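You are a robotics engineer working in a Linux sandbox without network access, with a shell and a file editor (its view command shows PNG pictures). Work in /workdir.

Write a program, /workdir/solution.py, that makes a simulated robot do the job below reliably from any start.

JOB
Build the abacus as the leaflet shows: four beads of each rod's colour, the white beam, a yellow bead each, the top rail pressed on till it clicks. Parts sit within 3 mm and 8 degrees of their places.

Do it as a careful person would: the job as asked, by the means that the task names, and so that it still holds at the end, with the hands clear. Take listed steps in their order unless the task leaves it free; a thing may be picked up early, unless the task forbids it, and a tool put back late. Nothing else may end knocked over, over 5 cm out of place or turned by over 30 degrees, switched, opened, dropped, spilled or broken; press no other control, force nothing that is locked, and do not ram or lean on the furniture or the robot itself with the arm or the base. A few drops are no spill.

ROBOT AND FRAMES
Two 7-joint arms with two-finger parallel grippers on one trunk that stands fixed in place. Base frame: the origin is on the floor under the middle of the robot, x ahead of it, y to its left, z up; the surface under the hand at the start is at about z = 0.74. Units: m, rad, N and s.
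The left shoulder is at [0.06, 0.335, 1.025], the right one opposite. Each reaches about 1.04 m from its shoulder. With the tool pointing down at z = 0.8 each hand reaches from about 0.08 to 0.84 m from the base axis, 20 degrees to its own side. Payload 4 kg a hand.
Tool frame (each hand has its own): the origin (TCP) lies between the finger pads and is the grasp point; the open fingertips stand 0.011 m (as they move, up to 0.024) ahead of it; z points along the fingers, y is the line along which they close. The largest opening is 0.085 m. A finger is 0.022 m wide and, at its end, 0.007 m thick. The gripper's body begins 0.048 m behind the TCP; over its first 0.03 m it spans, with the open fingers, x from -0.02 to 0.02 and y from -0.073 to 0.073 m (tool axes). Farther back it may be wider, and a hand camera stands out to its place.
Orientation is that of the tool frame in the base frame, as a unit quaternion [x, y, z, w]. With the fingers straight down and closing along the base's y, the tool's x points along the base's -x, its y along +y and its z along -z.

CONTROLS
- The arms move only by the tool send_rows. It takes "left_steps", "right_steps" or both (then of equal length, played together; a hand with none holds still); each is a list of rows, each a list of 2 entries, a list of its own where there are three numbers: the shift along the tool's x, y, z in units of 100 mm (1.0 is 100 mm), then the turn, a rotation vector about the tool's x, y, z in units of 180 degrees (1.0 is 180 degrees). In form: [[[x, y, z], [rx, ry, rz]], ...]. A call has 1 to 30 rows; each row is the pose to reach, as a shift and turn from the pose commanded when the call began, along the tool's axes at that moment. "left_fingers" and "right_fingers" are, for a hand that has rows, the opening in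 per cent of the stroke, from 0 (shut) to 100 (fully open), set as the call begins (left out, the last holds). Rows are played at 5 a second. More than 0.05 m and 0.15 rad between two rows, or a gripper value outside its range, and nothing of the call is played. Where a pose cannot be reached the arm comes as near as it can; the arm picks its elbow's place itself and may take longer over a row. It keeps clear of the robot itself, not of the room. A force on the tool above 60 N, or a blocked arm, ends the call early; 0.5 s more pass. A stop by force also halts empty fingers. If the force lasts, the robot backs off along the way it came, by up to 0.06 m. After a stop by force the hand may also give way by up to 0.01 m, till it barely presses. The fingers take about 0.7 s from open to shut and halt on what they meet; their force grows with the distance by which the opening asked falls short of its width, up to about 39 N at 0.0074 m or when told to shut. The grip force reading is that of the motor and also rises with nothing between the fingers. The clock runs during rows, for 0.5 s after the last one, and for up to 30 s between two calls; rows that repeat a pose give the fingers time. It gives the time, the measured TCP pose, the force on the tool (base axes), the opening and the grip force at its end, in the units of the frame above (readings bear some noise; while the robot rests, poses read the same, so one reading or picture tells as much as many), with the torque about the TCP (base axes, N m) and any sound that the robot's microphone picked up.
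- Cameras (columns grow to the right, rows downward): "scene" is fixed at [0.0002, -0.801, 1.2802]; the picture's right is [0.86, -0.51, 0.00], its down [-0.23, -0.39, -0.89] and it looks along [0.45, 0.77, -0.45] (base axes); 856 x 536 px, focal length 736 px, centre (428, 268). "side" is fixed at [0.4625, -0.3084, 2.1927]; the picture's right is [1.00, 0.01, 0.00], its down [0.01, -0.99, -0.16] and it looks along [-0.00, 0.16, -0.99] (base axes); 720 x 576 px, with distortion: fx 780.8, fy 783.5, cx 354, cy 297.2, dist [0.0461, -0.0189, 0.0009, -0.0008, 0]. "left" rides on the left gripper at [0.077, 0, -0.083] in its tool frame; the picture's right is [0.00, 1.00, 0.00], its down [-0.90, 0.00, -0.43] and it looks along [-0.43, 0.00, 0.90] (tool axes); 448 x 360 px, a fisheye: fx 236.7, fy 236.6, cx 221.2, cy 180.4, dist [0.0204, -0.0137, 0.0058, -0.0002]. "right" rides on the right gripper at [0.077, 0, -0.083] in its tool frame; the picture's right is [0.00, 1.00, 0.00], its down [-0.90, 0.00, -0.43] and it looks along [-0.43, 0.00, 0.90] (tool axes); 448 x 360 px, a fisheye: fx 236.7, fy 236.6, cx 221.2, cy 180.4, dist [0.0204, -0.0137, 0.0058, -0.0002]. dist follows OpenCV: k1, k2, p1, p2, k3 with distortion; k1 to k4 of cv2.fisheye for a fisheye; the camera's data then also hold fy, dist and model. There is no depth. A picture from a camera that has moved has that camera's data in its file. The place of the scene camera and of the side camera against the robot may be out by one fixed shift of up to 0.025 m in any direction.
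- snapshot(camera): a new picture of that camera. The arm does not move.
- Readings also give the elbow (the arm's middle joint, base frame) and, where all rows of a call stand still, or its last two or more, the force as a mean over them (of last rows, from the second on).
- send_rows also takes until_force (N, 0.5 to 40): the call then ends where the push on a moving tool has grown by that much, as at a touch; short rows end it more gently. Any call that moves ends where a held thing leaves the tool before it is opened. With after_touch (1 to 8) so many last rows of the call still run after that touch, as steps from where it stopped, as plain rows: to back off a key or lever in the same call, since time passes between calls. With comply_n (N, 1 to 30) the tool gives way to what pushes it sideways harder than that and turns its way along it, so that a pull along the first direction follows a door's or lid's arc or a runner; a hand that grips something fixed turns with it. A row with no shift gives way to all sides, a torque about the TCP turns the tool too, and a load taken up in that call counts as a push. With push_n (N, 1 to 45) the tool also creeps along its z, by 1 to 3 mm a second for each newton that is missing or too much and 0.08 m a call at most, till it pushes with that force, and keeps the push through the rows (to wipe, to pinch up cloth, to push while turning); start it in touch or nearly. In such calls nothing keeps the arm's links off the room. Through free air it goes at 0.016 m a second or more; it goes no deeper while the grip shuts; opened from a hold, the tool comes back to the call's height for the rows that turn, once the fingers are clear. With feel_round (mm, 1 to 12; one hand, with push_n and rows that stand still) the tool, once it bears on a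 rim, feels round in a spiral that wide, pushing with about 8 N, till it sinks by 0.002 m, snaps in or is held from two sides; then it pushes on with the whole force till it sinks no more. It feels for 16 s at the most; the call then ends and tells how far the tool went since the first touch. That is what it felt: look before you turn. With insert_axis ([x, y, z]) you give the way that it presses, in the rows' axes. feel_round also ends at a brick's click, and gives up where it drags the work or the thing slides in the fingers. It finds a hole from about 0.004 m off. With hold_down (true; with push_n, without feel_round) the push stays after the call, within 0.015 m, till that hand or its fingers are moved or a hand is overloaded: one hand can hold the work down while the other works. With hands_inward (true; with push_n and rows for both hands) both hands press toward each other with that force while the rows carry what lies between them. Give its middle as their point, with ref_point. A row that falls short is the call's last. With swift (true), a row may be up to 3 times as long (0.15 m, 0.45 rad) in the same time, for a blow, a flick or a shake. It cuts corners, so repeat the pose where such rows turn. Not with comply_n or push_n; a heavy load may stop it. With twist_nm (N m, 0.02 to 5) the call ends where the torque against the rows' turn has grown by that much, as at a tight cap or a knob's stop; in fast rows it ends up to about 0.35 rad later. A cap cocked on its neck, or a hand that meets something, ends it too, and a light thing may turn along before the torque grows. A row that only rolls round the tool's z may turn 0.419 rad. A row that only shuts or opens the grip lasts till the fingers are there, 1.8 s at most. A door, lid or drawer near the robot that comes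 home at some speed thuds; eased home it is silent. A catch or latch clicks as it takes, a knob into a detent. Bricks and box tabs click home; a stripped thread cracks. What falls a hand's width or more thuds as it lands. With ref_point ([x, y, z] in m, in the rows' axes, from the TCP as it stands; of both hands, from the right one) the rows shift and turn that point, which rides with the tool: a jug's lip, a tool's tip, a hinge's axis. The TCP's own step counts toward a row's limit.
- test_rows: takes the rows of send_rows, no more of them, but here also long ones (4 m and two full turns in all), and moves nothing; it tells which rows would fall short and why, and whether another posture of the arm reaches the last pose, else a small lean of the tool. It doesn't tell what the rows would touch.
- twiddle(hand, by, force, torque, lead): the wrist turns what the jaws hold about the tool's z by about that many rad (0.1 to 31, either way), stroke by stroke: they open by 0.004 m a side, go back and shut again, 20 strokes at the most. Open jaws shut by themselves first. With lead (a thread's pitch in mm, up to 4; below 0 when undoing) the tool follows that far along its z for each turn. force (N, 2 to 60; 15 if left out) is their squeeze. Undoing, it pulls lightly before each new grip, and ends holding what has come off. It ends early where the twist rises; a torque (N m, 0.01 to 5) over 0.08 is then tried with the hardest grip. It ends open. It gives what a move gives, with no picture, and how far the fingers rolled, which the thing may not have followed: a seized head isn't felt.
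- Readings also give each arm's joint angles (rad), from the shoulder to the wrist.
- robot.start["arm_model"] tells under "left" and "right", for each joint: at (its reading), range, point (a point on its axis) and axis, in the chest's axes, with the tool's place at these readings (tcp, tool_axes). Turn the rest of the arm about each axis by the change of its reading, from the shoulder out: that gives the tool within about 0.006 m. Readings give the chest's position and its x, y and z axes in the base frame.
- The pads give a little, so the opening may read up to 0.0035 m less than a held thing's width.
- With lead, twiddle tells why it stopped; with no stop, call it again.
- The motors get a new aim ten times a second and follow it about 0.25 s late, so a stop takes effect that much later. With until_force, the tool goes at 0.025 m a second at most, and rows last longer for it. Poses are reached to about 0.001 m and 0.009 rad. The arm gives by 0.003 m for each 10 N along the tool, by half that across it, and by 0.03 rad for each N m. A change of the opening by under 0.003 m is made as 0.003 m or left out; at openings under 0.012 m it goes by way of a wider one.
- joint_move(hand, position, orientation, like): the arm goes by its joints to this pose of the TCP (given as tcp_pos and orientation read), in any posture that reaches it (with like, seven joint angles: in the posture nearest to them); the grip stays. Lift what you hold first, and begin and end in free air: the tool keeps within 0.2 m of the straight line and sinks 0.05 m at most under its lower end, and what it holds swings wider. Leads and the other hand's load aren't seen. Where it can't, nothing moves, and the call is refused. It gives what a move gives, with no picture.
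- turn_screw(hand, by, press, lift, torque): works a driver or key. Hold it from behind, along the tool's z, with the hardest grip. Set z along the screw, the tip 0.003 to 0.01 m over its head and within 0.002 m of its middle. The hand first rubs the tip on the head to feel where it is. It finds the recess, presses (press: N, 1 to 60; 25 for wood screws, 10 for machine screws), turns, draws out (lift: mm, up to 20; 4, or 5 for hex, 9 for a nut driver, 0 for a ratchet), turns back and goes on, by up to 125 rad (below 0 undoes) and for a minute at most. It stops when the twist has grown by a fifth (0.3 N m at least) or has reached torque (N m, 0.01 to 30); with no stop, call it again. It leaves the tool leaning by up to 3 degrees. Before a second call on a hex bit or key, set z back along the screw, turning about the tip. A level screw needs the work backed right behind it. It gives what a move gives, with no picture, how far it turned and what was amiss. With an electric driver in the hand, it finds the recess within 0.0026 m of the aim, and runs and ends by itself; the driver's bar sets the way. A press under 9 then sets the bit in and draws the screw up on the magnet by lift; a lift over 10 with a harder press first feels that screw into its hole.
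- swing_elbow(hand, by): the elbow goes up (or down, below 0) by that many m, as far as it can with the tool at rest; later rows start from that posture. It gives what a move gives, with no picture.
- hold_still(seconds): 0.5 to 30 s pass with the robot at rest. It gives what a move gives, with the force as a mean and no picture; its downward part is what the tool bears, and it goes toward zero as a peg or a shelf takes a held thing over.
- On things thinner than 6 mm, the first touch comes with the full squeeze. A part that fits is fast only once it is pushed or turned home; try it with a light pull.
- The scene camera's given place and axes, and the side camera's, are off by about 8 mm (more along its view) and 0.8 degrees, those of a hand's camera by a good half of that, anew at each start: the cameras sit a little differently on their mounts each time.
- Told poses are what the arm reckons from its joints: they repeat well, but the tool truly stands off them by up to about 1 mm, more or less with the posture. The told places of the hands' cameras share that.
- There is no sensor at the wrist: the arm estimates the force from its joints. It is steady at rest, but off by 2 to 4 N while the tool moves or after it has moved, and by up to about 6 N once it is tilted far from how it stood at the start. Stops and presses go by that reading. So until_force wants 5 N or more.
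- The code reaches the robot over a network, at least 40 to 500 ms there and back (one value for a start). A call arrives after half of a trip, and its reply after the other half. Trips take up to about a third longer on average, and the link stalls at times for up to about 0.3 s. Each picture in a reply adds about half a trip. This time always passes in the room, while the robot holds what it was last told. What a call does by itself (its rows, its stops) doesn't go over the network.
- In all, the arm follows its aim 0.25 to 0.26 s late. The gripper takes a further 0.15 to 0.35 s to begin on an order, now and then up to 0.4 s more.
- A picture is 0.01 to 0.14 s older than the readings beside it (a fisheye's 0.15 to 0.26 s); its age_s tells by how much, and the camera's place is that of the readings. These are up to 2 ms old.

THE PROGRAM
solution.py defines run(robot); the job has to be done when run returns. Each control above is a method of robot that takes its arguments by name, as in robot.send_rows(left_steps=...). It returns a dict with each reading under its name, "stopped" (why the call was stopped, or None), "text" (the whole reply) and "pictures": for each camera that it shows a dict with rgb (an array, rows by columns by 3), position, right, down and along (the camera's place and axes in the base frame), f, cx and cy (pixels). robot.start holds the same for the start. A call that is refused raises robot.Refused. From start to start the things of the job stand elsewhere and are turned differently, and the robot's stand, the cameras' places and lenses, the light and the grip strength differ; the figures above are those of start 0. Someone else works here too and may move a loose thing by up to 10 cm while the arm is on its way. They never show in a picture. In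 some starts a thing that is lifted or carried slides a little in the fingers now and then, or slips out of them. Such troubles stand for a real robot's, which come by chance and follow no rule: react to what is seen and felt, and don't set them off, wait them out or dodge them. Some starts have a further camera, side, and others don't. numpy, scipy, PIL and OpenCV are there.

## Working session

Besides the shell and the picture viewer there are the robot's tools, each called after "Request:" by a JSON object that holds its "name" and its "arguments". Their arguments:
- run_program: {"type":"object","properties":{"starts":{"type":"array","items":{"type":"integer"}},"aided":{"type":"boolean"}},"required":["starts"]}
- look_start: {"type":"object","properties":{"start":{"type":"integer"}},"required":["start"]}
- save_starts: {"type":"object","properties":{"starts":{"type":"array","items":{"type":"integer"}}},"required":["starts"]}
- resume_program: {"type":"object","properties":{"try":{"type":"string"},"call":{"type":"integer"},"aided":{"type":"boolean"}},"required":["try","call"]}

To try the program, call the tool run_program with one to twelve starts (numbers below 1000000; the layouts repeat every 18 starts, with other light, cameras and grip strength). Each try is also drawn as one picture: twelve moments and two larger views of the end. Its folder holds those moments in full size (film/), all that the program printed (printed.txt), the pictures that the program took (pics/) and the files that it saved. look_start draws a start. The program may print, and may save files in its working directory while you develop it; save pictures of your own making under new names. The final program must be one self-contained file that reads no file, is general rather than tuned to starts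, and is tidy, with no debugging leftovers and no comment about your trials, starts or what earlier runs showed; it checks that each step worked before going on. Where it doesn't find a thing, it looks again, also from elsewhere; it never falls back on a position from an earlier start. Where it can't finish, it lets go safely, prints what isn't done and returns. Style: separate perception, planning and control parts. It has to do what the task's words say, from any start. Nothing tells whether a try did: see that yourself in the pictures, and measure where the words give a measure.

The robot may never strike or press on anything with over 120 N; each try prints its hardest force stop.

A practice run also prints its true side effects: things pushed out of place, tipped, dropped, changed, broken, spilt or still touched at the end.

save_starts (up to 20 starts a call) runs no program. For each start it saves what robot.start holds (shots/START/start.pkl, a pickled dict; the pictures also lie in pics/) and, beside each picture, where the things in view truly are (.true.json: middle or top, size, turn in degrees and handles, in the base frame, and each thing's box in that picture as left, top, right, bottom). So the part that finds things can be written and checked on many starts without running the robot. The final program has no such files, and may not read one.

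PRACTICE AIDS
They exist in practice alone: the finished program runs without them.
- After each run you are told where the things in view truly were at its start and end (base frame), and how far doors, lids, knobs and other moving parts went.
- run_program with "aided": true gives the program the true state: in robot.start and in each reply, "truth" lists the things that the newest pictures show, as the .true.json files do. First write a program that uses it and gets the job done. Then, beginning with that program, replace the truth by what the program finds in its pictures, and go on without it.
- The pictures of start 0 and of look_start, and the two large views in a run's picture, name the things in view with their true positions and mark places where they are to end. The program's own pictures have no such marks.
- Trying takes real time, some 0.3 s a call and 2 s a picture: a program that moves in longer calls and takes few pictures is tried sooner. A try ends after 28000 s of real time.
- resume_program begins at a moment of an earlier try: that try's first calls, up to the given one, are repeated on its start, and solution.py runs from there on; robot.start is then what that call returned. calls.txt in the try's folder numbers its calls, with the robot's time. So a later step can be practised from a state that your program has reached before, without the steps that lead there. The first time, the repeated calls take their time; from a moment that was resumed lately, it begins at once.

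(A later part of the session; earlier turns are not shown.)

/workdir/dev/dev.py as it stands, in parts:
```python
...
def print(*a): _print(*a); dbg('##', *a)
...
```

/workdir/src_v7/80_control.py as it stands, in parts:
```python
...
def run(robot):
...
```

Request:
{"name": "run_program", "arguments": {"starts": [90,91,92,93,94,95,96,97,98,99,100,101]}}

```text
start 90: the program ran to its end; ended at 731 s after 324 calls; force stops 0; side effects: none; picture: runs/034_start90/film.png
truly, at the start (base frame, m): abacus base middle [0.559, -0.051, 0.824], turned 140.0 degrees; red bead middle [0.713, 0.164, 0.757], turned -18.0 degrees; red bead middle [0.755, 0.323, 0.757], turned 122.0 degrees; red bead middle [0.645, 0.195, 0.757], turned 174.0 degrees; red bead middle [0.57, -0.189, 0.757], turned 75.0 degrees; yellow bead middle [0.648, 0.357, 0.757], turned -90.0 degrees; blue bead middle [0.659, 0.262, 0.757], turned -15.0 degrees; blue bead middle [0.576, 0.164, 0.757], turned -146.0 degrees; blue bead middle [0.316, 0.163, 0.749], turned -53.0 degrees; blue bead middle [0.486, -0.188, 0.757], turned 1.0 degrees; yellow bead middle [0.546, 0.317, 0.757], turned -90.0 degrees; green bead middle [0.582, -0.295, 0.757], turned -90.0 degrees; green bead middle [0.51, 0.185, 0.757], turned 14.0 degrees; green bead middle [0.584, -0.432, 0.754], turned -100.0 degrees; green bead middle [0.373, -0.267, 0.749], turned -116.0 degrees; yellow bead middle [0.309, -0.236, 0.749], turned -106.0 degrees
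truly, at the end (base frame, m): abacus base middle [0.559, -0.052, 0.824], turned 140.0 degrees; red bead middle [0.593, -0.081, 0.811], turned -16.0 degrees; red bead middle [0.594, -0.081, 0.793], turned 85.0 degrees; red bead middle [0.594, -0.081, 0.829], turned 177.0 degrees; red bead middle [0.594, -0.081, 0.775], turned 28.0 degrees; yellow bead middle [0.56, -0.052, 0.875], turned -85.0 degrees; blue bead middle [0.559, -0.052, 0.793], turned -53.0 degrees; blue bead middle [0.56, -0.052, 0.811], turned -134.0 degrees; blue bead middle [0.56, -0.052, 0.829], turned -90.0 degrees; blue bead middle [0.559, -0.052, 0.775], turned -39.0 degrees; yellow bead middle [0.594, -0.08, 0.875], turned -129.0 degrees; green bead middle [0.525, -0.023, 0.793], turned -115.0 degrees; green bead middle [0.525, -0.023, 0.775], turned -21.0 degrees; green bead middle [0.525, -0.023, 0.829], turned -34.0 degrees; green bead middle [0.525, -0.023, 0.811], turned -134.0 degrees; yellow bead middle [0.525, -0.023, 0.875], turned -161.0 degrees
The abacus is built.

start 91: the program ran to its end; ended at 710 s after 323 calls; force stops 0; side effects: none; picture: runs/034_start91/film.png
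truly, at the start (base frame, m): abacus base middle [0.57, -0.036, 0.824], turned -148.0 degrees; red bead middle [0.674, 0.157, 0.757], turned 1.0 degrees; red bead middle [0.805, 0.219, 0.757], turned 81.0 degrees; red bead middle [0.811, 0.289, 0.757], turned 55.0 degrees; red bead middle [0.615, -0.186, 0.757], turned 90.0 degrees; yellow bead middle [0.786, 0.373, 0.753], turned -12.0 degrees; blue bead middle [0.628, 0.258, 0.757], turned 161.0 degrees; blue bead middle [0.788, 0.12, 0.757], turned -77.0 degrees; blue bead middle [0.417, 0.207, 0.749], turned 100.0 degrees; blue bead middle [0.565, -0.413, 0.757], turned 140.0 degrees; yellow bead middle [0.529, 0.338, 0.757], turned 71.0 degrees; green bead middle [0.613, -0.268, 0.757], turned 145.0 degrees; green bead middle [0.531, 0.164, 0.757], turned 36.0 degrees; green bead middle [0.642, -0.436, 0.752], turned -123.0 degrees; green bead middle [0.482, -0.256, 0.749], turned 74.0 degrees; yellow bead middle [0.451, -0.393, 0.749], turned 42.0 degrees
truly, at the end (base frame, m): abacus base middle [0.57, -0.036, 0.824], turned -148.0 degrees; red bead middle [0.608, -0.012, 0.793], turned 29.0 degrees; red bead middle [0.609, -0.012, 0.829], turned 99.0 degrees; red bead middle [0.608, -0.011, 0.811], turned 65.0 degrees; red bead middle [0.609, -0.012, 0.775], turned 135.0 degrees; yellow bead middle [0.532, -0.06, 0.875], turned -55.0 degrees; blue bead middle [0.571, -0.036, 0.793], turned -171.0 degrees; blue bead middle [0.571, -0.036, 0.829], turned -62.0 degrees; blue bead middle [0.57, -0.036, 0.811], turned 97.0 degrees; blue bead middle [0.57, -0.036, 0.775], turned 174.0 degrees; yellow bead middle [0.57, -0.035, 0.875], turned 103.0 degrees; green bead middle [0.533, -0.059, 0.775], turned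 174.0 degrees; green bead middle [0.532, -0.059, 0.811], turned 67.0 degrees; green bead middle [0.532, -0.059, 0.829], turned 3.0 degrees; green bead middle [0.532, -0.06, 0.793], turned 75.0 degrees; yellow bead middle [0.609, -0.012, 0.875], turned 42.0 degrees
The abacus is built.

start 92: the program ran to its end; ended at 723 s after 340 calls; force stops 0; side effects: none; picture: runs/034_start92/film.png
truly, at the start (base frame, m): abacus base middle [0.608, 0.019, 0.824], turned -167.0 degrees; red bead middle [0.76, 0.27, 0.757], turned -160.0 degrees; red bead middle [0.869, 0.354, 0.757], turned -103.0 degrees; red bead middle [0.7, 0.167, 0.757], turned -139.0 degrees; red bead middle [0.697, -0.129, 0.757], turned -154.0 degrees; yellow bead middle [0.748, 0.406, 0.757], turned 145.0 degrees; blue bead middle [0.847, 0.271, 0.757], turned 47.0 degrees; blue bead middle [0.688, 0.273, 0.757], turned 149.0 degrees; blue bead middle [0.618, 0.187, 0.757], turned -18.0 degrees; blue bead middle [0.611, -0.21, 0.757], turned 170.0 degrees; yellow bead middle [0.514, 0.206, 0.749], turned -30.0 degrees; green bead middle [0.686, -0.204, 0.757], turned 67.0 degrees; green bead middle [0.546, 0.283, 0.749], turned 51.0 degrees; green bead middle [0.696, -0.359, 0.757], turned 75.0 degrees; green bead middle [0.49, -0.315, 0.749], turned 121.0 degrees; yellow bead middle [0.532, -0.191, 0.749], turned -87.0 degrees
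truly, at the end (base frame, m): abacus base middle [0.609, 0.019, 0.824], turned -167.0 degrees; red bead middle [0.652, 0.028, 0.793], turned -157.0 degrees; red bead middle [0.653, 0.029, 0.829], turned -92.0 degrees; red bead middle [0.653, 0.028, 0.775], turned -67.0 degrees; red bead middle [0.653, 0.029, 0.811], turned -148.0 degrees; yellow bead middle [0.565, 0.009, 0.875], turned 157.0 degrees; blue bead middle [0.609, 0.019, 0.829], turned 61.0 degrees; blue bead middle [0.609, 0.019, 0.775], turned 141.0 degrees; blue bead middle [0.609, 0.019, 0.793], turned -24.0 degrees; blue bead middle [0.608, 0.019, 0.811], turned -171.0 degrees; yellow bead middle [0.653, 0.029, 0.875], turned -17.0 degrees; green bead middle [0.565, 0.009, 0.829], turned 65.0 degrees; green bead middle [0.565, 0.008, 0.793], turned 66.0 degrees; green bead middle [0.565, 0.009, 0.775], turned 85.0 degrees; green bead middle [0.564, 0.009, 0.811], turned 137.0 degrees; yellow bead middle [0.609, 0.019, 0.875], turned -75.0 degrees
white beam: it slipped out of the right hand.
The abacus is built.

start 93: the program ran to its end; ended at 707 s after 339 calls; force stops 0; side effects: none; picture: runs/034_start93/film.png
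truly, at the start (base frame, m): abacus base middle [0.556, -0.005, 0.824], turned -161.0 degrees; red bead middle [0.796, 0.25, 0.757], turned -112.0 degrees; red bead middle [0.768, 0.103, 0.752], turned -60.0 degrees; red bead middle [0.83, 0.317, 0.753], turned -120.0 degrees; red bead middle [0.622, -0.208, 0.757], turned -67.0 degrees; yellow bead middle [0.687, 0.132, 0.757], turned 134.0 degrees; blue bead middle [0.706, 0.243, 0.757], turned -11.0 degrees; blue bead middle [0.765, 0.182, 0.757], turned -123.0 degrees; blue bead middle [0.386, 0.203, 0.749], turned 53.0 degrees; blue bead middle [0.606, -0.444, 0.749], turned -70.0 degrees; yellow bead middle [0.533, 0.31, 0.757], turned -149.0 degrees; green bead middle [0.816, -0.292, 0.752], turned 100.0 degrees; green bead middle [0.554, 0.248, 0.757], turned 101.0 degrees; green bead middle [0.673, -0.263, 0.757], turned 98.0 degrees; green bead middle [0.475, -0.434, 0.749], turned 73.0 degrees; yellow bead middle [0.51, -0.239, 0.757], turned 155.0 degrees
truly, at the end (base frame, m): abacus base middle [0.556, -0.005, 0.824], turned -161.0 degrees; red bead middle [0.598, 0.009, 0.793], turned -96.0 degrees; red bead middle [0.598, 0.009, 0.811], turned 22.0 degrees; red bead middle [0.598, 0.009, 0.829], turned -109.0 degrees; red bead middle [0.598, 0.009, 0.775], turned -49.0 degrees; yellow bead middle [0.513, -0.02, 0.875], turned 137.0 degrees; blue bead middle [0.555, -0.006, 0.775], turned -2.0 degrees; blue bead middle [0.555, -0.005, 0.811], turned -122.0 degrees; blue bead middle [0.555, -0.005, 0.793], turned 54.0 degrees; blue bead middle [0.556, -0.006, 0.829], turned 44.0 degrees; yellow bead middle [0.556, -0.005, 0.875], turned -130.0 degrees; green bead middle [0.513, -0.02, 0.829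], turned 115.0 degrees; green bead middle [0.513, -0.02, 0.793], turned 115.0 degrees; green bead middle [0.513, -0.02, 0.811], turned 41.0 degrees; green bead middle [0.513, -0.02, 0.775], turned 76.0 degrees; yellow bead middle [0.598, 0.009, 0.875], turned 159.0 degrees
green bead 3: it slipped out of the right hand.
The abacus is built.

start 94: the program ran to its end; ended at 695 s after 326 calls; force stops 0; side effects: none; picture: runs/034_start94/film.png
truly, at the start (base frame, m): abacus base middle [0.561, -0.046, 0.824], turned -178.0 degrees; red bead middle [0.731, 0.106, 0.753], turned -109.0 degrees; red bead middle [0.792, 0.273, 0.757], turned 15.0 degrees; red bead middle [0.651, 0.273, 0.757], turned -11.0 degrees; red bead middle [0.596, -0.166, 0.753], turned -106.0 degrees; yellow bead middle [0.633, 0.334, 0.757], turned 140.0 degrees; blue bead middle [0.666, 0.12, 0.757], turned -19.0 degrees; blue bead middle [0.779, 0.377, 0.752], turned -71.0 degrees; blue bead middle [0.568, 0.312, 0.757], turned -76.0 degrees; blue bead middle [0.447, -0.193, 0.749], turned -126.0 degrees; yellow bead middle [0.401, 0.279, 0.749], turned 21.0 degrees; green bead middle [0.632, -0.295, 0.757], turned -90.0 degrees; green bead middle [0.46, 0.197, 0.749], turned 4.0 degrees; green bead middle [0.614, -0.361, 0.757], turned -54.0 degrees; green bead middle [0.376, -0.239, 0.749], turned -93.0 degrees; yellow bead middle [0.549, -0.236, 0.757], turned -44.0 degrees
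truly, at the end (base frame, m): abacus base middle [0.561, -0.046, 0.824], turned -178.0 degrees; red bead middle [0.607, -0.045, 0.811], turned -44.0 degrees; red bead middle [0.606, -0.045, 0.793], turned 9.0 degrees; red bead middle [0.607, -0.045, 0.775], turned 74.0 degrees; red bead middle [0.606, -0.045, 0.829], turned 126.0 degrees; yellow bead middle [0.561, -0.046, 0.875], turned 142.0 degrees; blue bead middle [0.561, -0.046, 0.811], turned -31.0 degrees; blue bead middle [0.562, -0.046, 0.829], turned -111.0 degrees; blue bead middle [0.562, -0.047, 0.793], turned -73.0 degrees; blue bead middle [0.562, -0.047, 0.775], turned -126.0 degrees; yellow bead middle [0.517, -0.048, 0.875], turned 23.0 degrees; green bead middle [0.516, -0.048, 0.793], turned -75.0 degrees; green bead middle [0.516, -0.048, 0.811], turned 10.0 degrees; green bead middle [0.517, -0.047, 0.775], turned -49.0 degrees; green bead middle [0.517, -0.048, 0.829], turned -98.0 degrees; yellow bead middle [0.606, -0.045, 0.875], turned -42.0 degrees
The abacus is built.

start 95: the program ran to its end; ended at 697 s after 345 calls; force stops 0; side effects: none; picture: runs/034_start95/film.png
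truly, at the start (base frame, m): abacus base middle [0.595, 0.002, 0.824], turned -162.0 degrees; red bead middle [0.733, 0.21, 0.757], turned 139.0 degrees; red bead middle [0.795, 0.355, 0.757], turned 179.0 degrees; red bead middle [0.637, 0.177, 0.757], turned 147.0 degrees; red bead middle [0.655, -0.166, 0.753], turned 171.0 degrees; yellow bead middle [0.776, 0.146, 0.757], turned 57.0 degrees; blue bead middle [0.651, 0.277, 0.757], turned -33.0 degrees; blue bead middle [0.818, 0.28, 0.757], turned 53.0 degrees; blue bead middle [0.464, 0.137, 0.749], turned -110.0 degrees; blue bead middle [0.444, -0.222, 0.749], turned -138.0 degrees; yellow bead middle [0.511, 0.327, 0.753], turned 120.0 degrees; green bead middle [0.554, -0.176, 0.757], turned 113.0 degrees; green bead middle [0.536, 0.15, 0.757], turned 154.0 degrees; green bead middle [0.622, -0.355, 0.757], turned -13.0 degrees; green bead middle [0.426, -0.367, 0.749], turned 167.0 degrees; yellow bead middle [0.485, -0.331, 0.749], turned 172.0 degrees
truly, at the end (base frame, m): abacus base middle [0.595, 0.002, 0.824], turned -162.0 degrees; red bead middle [0.638, 0.016, 0.793], turned 146.0 degrees; red bead middle [0.638, 0.017, 0.811], turned -178.0 degrees; red bead middle [0.637, 0.017, 0.775], turned -120.0 degrees; red bead middle [0.638, 0.016, 0.829], turned 101.0 degrees; yellow bead middle [0.638, 0.016, 0.875], turned 74.0 degrees; blue bead middle [0.595, 0.002, 0.793], turned -17.0 degrees; blue bead middle [0.595, 0.002, 0.829], turned 71.0 degrees; blue bead middle [0.594, 0.002, 0.811], turned -109.0 degrees; blue bead middle [0.595, 0.002, 0.775], turned -137.0 degrees; yellow bead middle [0.552, -0.011, 0.875], turned 143.0 degrees; green bead middle [0.552, -0.012, 0.793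], turned 119.0 degrees; green bead middle [0.552, -0.012, 0.811], turned 176.0 degrees; green bead middle [0.552, -0.011, 0.775], turned 3.0 degrees; green bead middle [0.552, -0.012, 0.829], turned -176.0 degrees; yellow bead middle [0.595, 0.003, 0.875], turned -171.0 degrees
red bead 1: it does not show between the fingers.
The abacus is built.

start 96: the program ran to its end; ended at 947 s after 378 calls; force stops 0; side effects: none; picture: runs/034_start96/film.png
truly, at the start (base frame, m): abacus base middle [0.587, 0.036, 0.824], turned -19.0 degrees; red bead middle [0.708, 0.149, 0.751], turned -45.0 degrees; red bead middle [0.641, 0.424, 0.753], turned 82.0 degrees; red bead middle [0.41, 0.025, 0.749], turned -7.0 degrees; red bead middle [0.751, -0.261, 0.757], turned 36.0 degrees; yellow bead middle [0.776, 0.423, 0.754], turned 180.0 degrees; blue bead middle [0.645, 0.155, 0.752], turned 149.0 degrees; blue bead middle [0.663, 0.27, 0.757], turned 179.0 degrees; blue bead middle [0.583, 0.226, 0.757], turned -42.0 degrees; blue bead middle [0.513, -0.351, 0.757], turned -43.0 degrees; yellow bead middle [0.578, 0.434, 0.749], turned 61.0 degrees; green bead middle [0.612, -0.384, 0.757], turned 84.0 degrees; green bead middle [0.364, 0.364, 0.749], turned -123.0 degrees; green bead middle [0.616, -0.32, 0.757], turned 85.0 degrees; green bead middle [0.528, -0.197, 0.757], turned -123.0 degrees; yellow bead middle [0.386, -0.215, 0.749], turned 138.0 degrees
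truly, at the end (base frame, m): abacus base middle [0.587, 0.036, 0.824], turned -19.0 degrees; red bead middle [0.545, 0.05, 0.793], turned 18.0 degrees; red bead middle [0.545, 0.05, 0.829], turned -47.0 degrees; red bead middle [0.545, 0.05, 0.775], turned 79.0 degrees; red bead middle [0.545, 0.051, 0.811], turned 32.0 degrees; yellow bead middle [0.63, 0.021, 0.875], turned 58.0 degrees; blue bead middle [0.587, 0.036, 0.829], turned 63.0 degrees; blue bead middle [0.587, 0.035, 0.793], turned 177.0 degrees; blue bead middle [0.587, 0.036, 0.775], turned -41.0 degrees; blue bead middle [0.588, 0.035, 0.811], turned -64.0 degrees; yellow bead middle [0.545, 0.05, 0.875], turned -47.0 degrees; green bead middle [0.63, 0.021, 0.793], turned 162.0 degrees; green bead middle [0.63, 0.021, 0.829], turned -139.0 degrees; green bead middle [0.63, 0.021, 0.775], turned 66.0 degrees; green bead middle [0.63, 0.021, 0.811], turned -9.0 degrees; yellow bead middle [0.588, 0.036, 0.875], turned 119.0 degrees
green bead 2: it slipped out of the right hand.
yellow bead on the green rod: it slipped out of the left hand.
The abacus is built.

start 97: the program ran to its end; ended at 770 s after 325 calls; force stops 0; side effects: none; picture: runs/034_start97/film.png
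truly, at the start (base frame, m): abacus base middle [0.56, -0.026, 0.824], turned 174.0 degrees; red bead middle [0.76, 0.101, 0.751], turned 165.0 degrees; red bead middle [0.788, 0.261, 0.757], turned -5.0 degrees; red bead middle [0.622, 0.106, 0.753], turned 165.0 degrees; red bead middle [0.573, -0.178, 0.757], turned 3.0 degrees; yellow bead middle [0.658, 0.19, 0.757], turned 16.0 degrees; blue bead middle [0.824, 0.37, 0.753], turned -63.0 degrees; blue bead middle [0.657, 0.358, 0.757], turned 81.0 degrees; blue bead middle [0.53, 0.25, 0.757], turned -29.0 degrees; blue bead middle [0.584, -0.324, 0.757], turned -128.0 degrees; yellow bead middle [0.444, 0.243, 0.749], turned -98.0 degrees; green bead middle [0.829, -0.32, 0.753], turned 102.0 degrees; green bead middle [0.43, 0.144, 0.749], turned 79.0 degrees; green bead middle [0.638, -0.203, 0.757], turned -134.0 degrees; green bead middle [0.422, -0.26, 0.749], turned 137.0 degrees; yellow bead middle [0.512, -0.185, 0.754], turned 142.0 degrees
truly, at the end (base frame, m): abacus base middle [0.56, -0.026, 0.824], turned 174.0 degrees; red bead middle [0.605, -0.03, 0.811], turned -149.0 degrees; red bead middle [0.605, -0.03, 0.793], turned -18.0 degrees; red bead middle [0.604, -0.031, 0.829], turned 36.0 degrees; red bead middle [0.604, -0.03, 0.775], turned -5.0 degrees; yellow bead middle [0.604, -0.03, 0.875], turned 9.0 degrees; blue bead middle [0.559, -0.026, 0.829], turned -103.0 degrees; blue bead middle [0.56, -0.025, 0.775], turned 83.0 degrees; blue bead middle [0.56, -0.026, 0.811], turned -35.0 degrees; blue bead middle [0.56, -0.026, 0.793], turned -133.0 degrees; yellow bead middle [0.56, -0.025, 0.875], turned -104.0 degrees; green bead middle [0.515, -0.021, 0.829], turned 100.0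 degrees; green bead middle [0.515, -0.021, 0.793], turned 72.0 degrees; green bead middle [0.515, -0.021, 0.775], turned -145.0 degrees; green bead middle [0.515, -0.021, 0.811], turned 136.0 degrees; yellow bead middle [0.515, -0.02, 0.875], turned 126.0 degrees
The abacus is built.

start 98: the program ran to its end; ended at 655 s after 329 calls; force stops 0; side effects: none; picture: runs/034_start98/film.png
truly, at the start (base frame, m): abacus base middle [0.547, 0.037, 0.824], turned 33.0 degrees; red bead middle [0.781, 0.379, 0.752], turned -46.0 degrees; red bead middle [0.643, 0.171, 0.757], turned -125.0 degrees; red bead middle [0.6, 0.436, 0.749], turned 167.0 degrees; red bead middle [0.736, -0.085, 0.749], turned -109.0 degrees; yellow bead middle [0.57, 0.272, 0.757], turned -170.0 degrees; blue bead middle [0.704, 0.267, 0.757], turned 116.0 degrees; blue bead middle [0.641, 0.3, 0.757], turned -120.0 degrees; blue bead middle [0.375, 0.17, 0.749], turned -92.0 degrees; blue bead middle [0.389, -0.321, 0.749], turned 36.0 degrees; yellow bead middle [0.476, 0.276, 0.757], turned 24.0 degrees; green bead middle [0.582, -0.245, 0.757], turned -90.0 degrees; green bead middle [0.363, 0.402, 0.749], turned 90.0 degrees; green bead middle [0.584, -0.387, 0.752], turned -70.0 degrees; green bead middle [0.515, -0.193, 0.757], turned 56.0 degrees; yellow bead middle [0.415, -0.153, 0.749], turned 104.0 degrees
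truly, at the end (base frame, m): abacus base middle [0.547, 0.037, 0.824], turned 33.0 degrees; red bead middle [0.509, 0.013, 0.829], turned 7.0 degrees; red bead middle [0.51, 0.013, 0.775], turned -52.0 degrees; red bead middle [0.51, 0.013, 0.793], turned 102.0 degrees; red bead middle [0.51, 0.013, 0.811], turned -51.0 degrees; yellow bead middle [0.547, 0.038, 0.875], turned -138.0 degrees; blue bead middle [0.548, 0.038, 0.793], turned 125.0 degrees; blue bead middle [0.547, 0.038, 0.775], turned -110.0 degrees; blue bead middle [0.547, 0.038, 0.811], turned -95.0 degrees; blue bead middle [0.547, 0.037, 0.829], turned 71.0 degrees; yellow bead middle [0.585, 0.062, 0.875], turned 26.0 degrees; green bead middle [0.585, 0.062, 0.793], turned -91.0 degrees; green bead middle [0.585, 0.062, 0.811], turned 123.0 degrees; green bead middle [0.585, 0.062, 0.829], turned 52.0 degrees; green bead middle [0.585, 0.062, 0.775], turned 55.0 degrees; yellow bead middle [0.51, 0.013, 0.875], turned 106.0 degrees
The abacus is built.

start 99: the program ran to its end; ended at 657 s after 316 calls; force stops 0; side effects: none; picture: runs/034_start99/film.png
truly, at the start (base frame, m): abacus base middle [0.64, 0.026, 0.824], turned 145.0 degrees; red bead middle [0.783, 0.269, 0.757], turned -29.0 degrees; red bead middle [0.631, 0.402, 0.757], turned -35.0 degrees; red bead middle [0.651, 0.211, 0.757], turned -90.0 degrees; red bead middle [0.636, -0.134, 0.757], turned 118.0 degrees; yellow bead middle [0.791, 0.366, 0.757], turned -134.0 degrees; blue bead middle [0.678, 0.303, 0.757], turned -35.0 degrees; blue bead middle [0.74, 0.202, 0.757], turned 160.0 degrees; blue bead middle [0.472, 0.302, 0.749], turned -62.0 degrees; blue bead middle [0.388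, -0.151, 0.749], turned 9.0 degrees; yellow bead middle [0.598, 0.269, 0.757], turned 59.0 degrees; green bead middle [0.64, -0.206, 0.757], turned -79.0 degrees; green bead middle [0.561, 0.17, 0.757], turned -94.0 degrees; green bead middle [0.623, -0.313, 0.757], turned -46.0 degrees; green bead middle [0.473, -0.18, 0.749], turned 142.0 degrees; yellow bead middle [0.54, -0.284, 0.757], turned 92.0 degrees
truly, at the end (base frame, m): abacus base middle [0.64, 0.026, 0.824], turned 145.0 degrees; red bead middle [0.677, 0.0, 0.793], turned -63.0 degrees; red bead middle [0.677, 0.0, 0.829], turned -40.0 degrees; red bead middle [0.677, 0.0, 0.811], turned -94.0 degrees; red bead middle [0.677, 0.0, 0.775], turned 107.0 degrees; yellow bead middle [0.603, 0.051, 0.875], turned -139.0 degrees; blue bead middle [0.64, 0.025, 0.793], turned -49.0 degrees; blue bead middle [0.64, 0.026, 0.811], turned 162.0 degrees; blue bead middle [0.64, 0.025, 0.775], turned -67.0 degrees; blue bead middle [0.64, 0.025, 0.829], turned -11.0 degrees; yellow bead middle [0.64, 0.026, 0.875], turned 24.0 degrees; green bead middle [0.603, 0.052, 0.811], turned -69.0 degrees; green bead middle [0.604, 0.052, 0.775], turned -106.0 degrees; green bead middle [0.604, 0.052, 0.793], turned -81.0 degrees; green bead middle [0.603, 0.051, 0.829], turned 138.0 degrees; yellow bead middle [0.677, 0.0, 0.875], turned 103.0 degrees
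The abacus is built.

start 100: the program ran to its end; ended at 758 s after 337 calls; force stops 0; side effects: none; picture: runs/034_start100/film.png
truly, at the start (base frame, m): abacus base middle [0.527, 0.06, 0.824], turned -67.0 degrees; red bead middle [0.678, 0.38, 0.757], turned -41.0 degrees; red bead middle [0.577, 0.464, 0.757], turned 6.0 degrees; red bead middle [0.597, 0.3, 0.757], turned 7.0 degrees; red bead middle [0.585, -0.122, 0.757], turned -90.0 degrees; yellow bead middle [0.748, 0.393, 0.757], turned 18.0 degrees; blue bead middle [0.604, 0.215, 0.753], turned -7.0 degrees; blue bead middle [0.568, 0.354, 0.757], turned 87.0 degrees; blue bead middle [0.349, 0.332, 0.749], turned -58.0 degrees; blue bead middle [0.476, -0.25, 0.757], turned 139.0 degrees; yellow bead middle [0.389, 0.236, 0.749], turned -164.0 degrees; green bead middle [0.582, -0.195, 0.757], turned -90.0 degrees; green bead middle [0.526, 0.496, 0.749], turned -86.0 degrees; green bead middle [0.599, -0.25, 0.757], turned 93.0 degrees; green bead middle [0.481, -0.132, 0.757], turned -40.0 degrees; yellow bead middle [0.347, -0.25, 0.749], turned 76.0 degrees
truly, at the end (base frame, m): abacus base middle [0.527, 0.06, 0.824], turned -67.0 degrees; red bead middle [0.509, 0.101, 0.793], turned -43.0 degrees; red bead middle [0.509, 0.102, 0.811], turned 2.0 degrees; red bead middle [0.509, 0.102, 0.775], turned 11.0 degrees; red bead middle [0.509, 0.101, 0.829], turned -162.0 degrees; yellow bead middle [0.509, 0.102, 0.875], turned -49.0 degrees; blue bead middle [0.527, 0.061, 0.811], turned 0.0 degrees; blue bead middle [0.527, 0.06, 0.775], turned 74.0 degrees; blue bead middle [0.527, 0.061, 0.829], turned -110.0 degrees; blue bead middle [0.527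, 0.06, 0.793], turned -89.0 degrees; yellow bead middle [0.527, 0.06, 0.875], turned -155.0 degrees; green bead middle [0.545, 0.02, 0.793], turned -84.0 degrees; green bead middle [0.545, 0.019, 0.829], turned 119.0 degrees; green bead middle [0.545, 0.02, 0.811], turned 132.0 degrees; green bead middle [0.545, 0.02, 0.775], turned 63.0 degrees; yellow bead middle [0.544, 0.019, 0.875], turned -171.0 degrees
red bead 4: it does not show between the fingers.
The abacus is built.

start 101: the program ran to its end; ended at 999 s after 405 calls; force stops 0; side effects: none; picture: runs/034_start101/film.png
truly, at the start (base frame, m): abacus base middle [0.627, 0.041, 0.824], turned -17.0 degrees; red bead middle [0.838, 0.321, 0.75], turned 137.0 degrees; red bead middle [0.708, 0.476, 0.752], turned 64.0 degrees; red bead middle [0.793, 0.418, 0.757], turned -22.0 degrees; red bead middle [0.618, -0.106, 0.757], turned 127.0 degrees; yellow bead middle [0.705, 0.225, 0.757], turned -74.0 degrees; blue bead middle [0.677, 0.407, 0.757], turned 18.0 degrees; blue bead middle [0.62, 0.273, 0.757], turned 87.0 degrees; blue bead middle [0.374, 0.376, 0.749], turned -89.0 degrees; blue bead middle [0.426, -0.186, 0.749], turned -127.0 degrees; yellow bead middle [0.559, 0.48, 0.751], turned -118.0 degrees; green bead middle [0.61, -0.195, 0.757], turned -95.0 degrees; green bead middle [0.51, 0.305, 0.753], turned 11.0 degrees; green bead middle [0.62, -0.274, 0.757], turned 84.0 degrees; green bead middle [0.531, -0.18, 0.757], turned -108.0 degrees; yellow bead middle [0.561, -0.306, 0.757], turned 21.0 degrees
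truly, at the end (base frame, m): abacus base middle [0.628, 0.041, 0.824], turned -17.0 degrees; red bead middle [0.584, 0.054, 0.829], turned 173.0 degrees; red bead middle [0.584, 0.054, 0.793], turned -39.0 degrees; red bead middle [0.584, 0.054, 0.811], turned -23.0 degrees; red bead middle [0.584, 0.054, 0.775], turned 109.0 degrees; yellow bead middle [0.584, 0.054, 0.875], turned -92.0 degrees; blue bead middle [0.628, 0.042, 0.793], turned 19.0 degrees; blue bead middle [0.627, 0.041, 0.775], turned 79.0 degrees; blue bead middle [0.628, 0.041, 0.829], turned 96.0 degrees; blue bead middle [0.627, 0.042, 0.811], turned 7.0 degrees; yellow bead middle [0.671, 0.028, 0.875], turned -25.0 degrees; green bead middle [0.67, 0.028, 0.793], turned -87.0 degrees; green bead middle [0.671, 0.028, 0.829], turned -162.0 degrees; green bead middle [0.67, 0.029, 0.775], turned 81.0 degrees; green bead middle [0.671, 0.028, 0.811], turned -96.0 degrees; yellow bead middle [0.628, 0.041, 0.875], turned 4.0 degrees
blue bead 3: it slipped out of the left hand.
yellow bead on the green rod: it slipped out of the left hand.
top rail: it slipped out of the right hand.
top rail: it slipped out of the right hand.
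The abacus is built.
```

```bash
cd /workdir && ls runs/034_start101 runs/034_start101/film; tail -3 runs/034_start101/calls.txt | cut -c1-200; for s in 90 91 92 93 94 95 96 97 98 99 100 101; do echo -n "$s snap:$(grep -ci 'snap\b' runs/034_start$s/calls.txt) push:$(grep -c push_n runs/034_start$s/calls.txt) | "; done; echo; python - <<'EOF'
import cv2,glob
print(cv2.imread(sorted(glob.glob('/workdir/runs/034_start101/film/*'))[-1]).shape)
EOF
```

```text
runs/034_start101:
calls.txt
film
film.png
pics
printed.txt
solution.py

runs/034_start101/film:
00_0s.png
01_39s.png
02_79s.png
03_113s.png
04_176s.png
05_225s.png
06_314s.png
07_389s.png
08_497s.png
09_623s.png
10_861s.png
11_999s.png
403 994.7 s send_rows
404 995.1 s snapshot
405 998.7 s send_rows
90 snap:0 push:0 | 91 snap:0 push:0 | 92 snap:0 push:0 | 93 snap:0 push:0 | 94 snap:0 push:0 | 95 snap:0 push:0 | 96 snap:0 push:0 | 97 snap:0 push:0 | 98 snap:0 push:0 | 99 snap:0 push:0 | 100 snap:0 push:0 | 101 snap:0 push:0 | 
(400, 640, 3)
```

```bash
cd /workdir && cat > dev/t98.py <<'EOF'
"""Tiles the last hand picture and the end of the film of each try of a run."""
import cv2,glob,sys,os,numpy as np
ims=[]
for d in sorted(glob.glob(f'/workdir/runs/{sys.argv[1]}_start*'),key=lambda d:int(d.split('start')[-1])):
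    end=cv2.imread(sorted(glob.glob(d+'/film/*'))[-1])
    hsv=cv2.cvtColor(end,cv2.COLOR_BGR2HSV); m=(hsv[...,1]>150)&(hsv[...,2]>50)&((hsv[...,0]<6)|(hsv[...,0]>172)|((hsv[...,0]>55)&(hsv[...,0]<80)))
    m[:,450:]=0; m[:120]=0
    v,u=np.nonzero(m); u,v=int(np.median(u)),int(np.median(v))
    crop=cv2.resize(end[max(0,v-75):v+45,max(0,u-80):u+80],(400,300),interpolation=cv2.INTER_CUBIC)
    cv2.putText(crop,d.split('start')[-1],(4,22),0,0.7,(255,255,255),2); ims.append(crop)
while len(ims)%4: ims.append(np.zeros_like(ims[0]))
cv2.imwrite('/workdir/dev/ends.png',np.vstack([np.hstack(ims[i:i+4]) for i in range(0,len(ims),4)]))
EOF
python dev/t98.py 034
```

```text
(no output)
```

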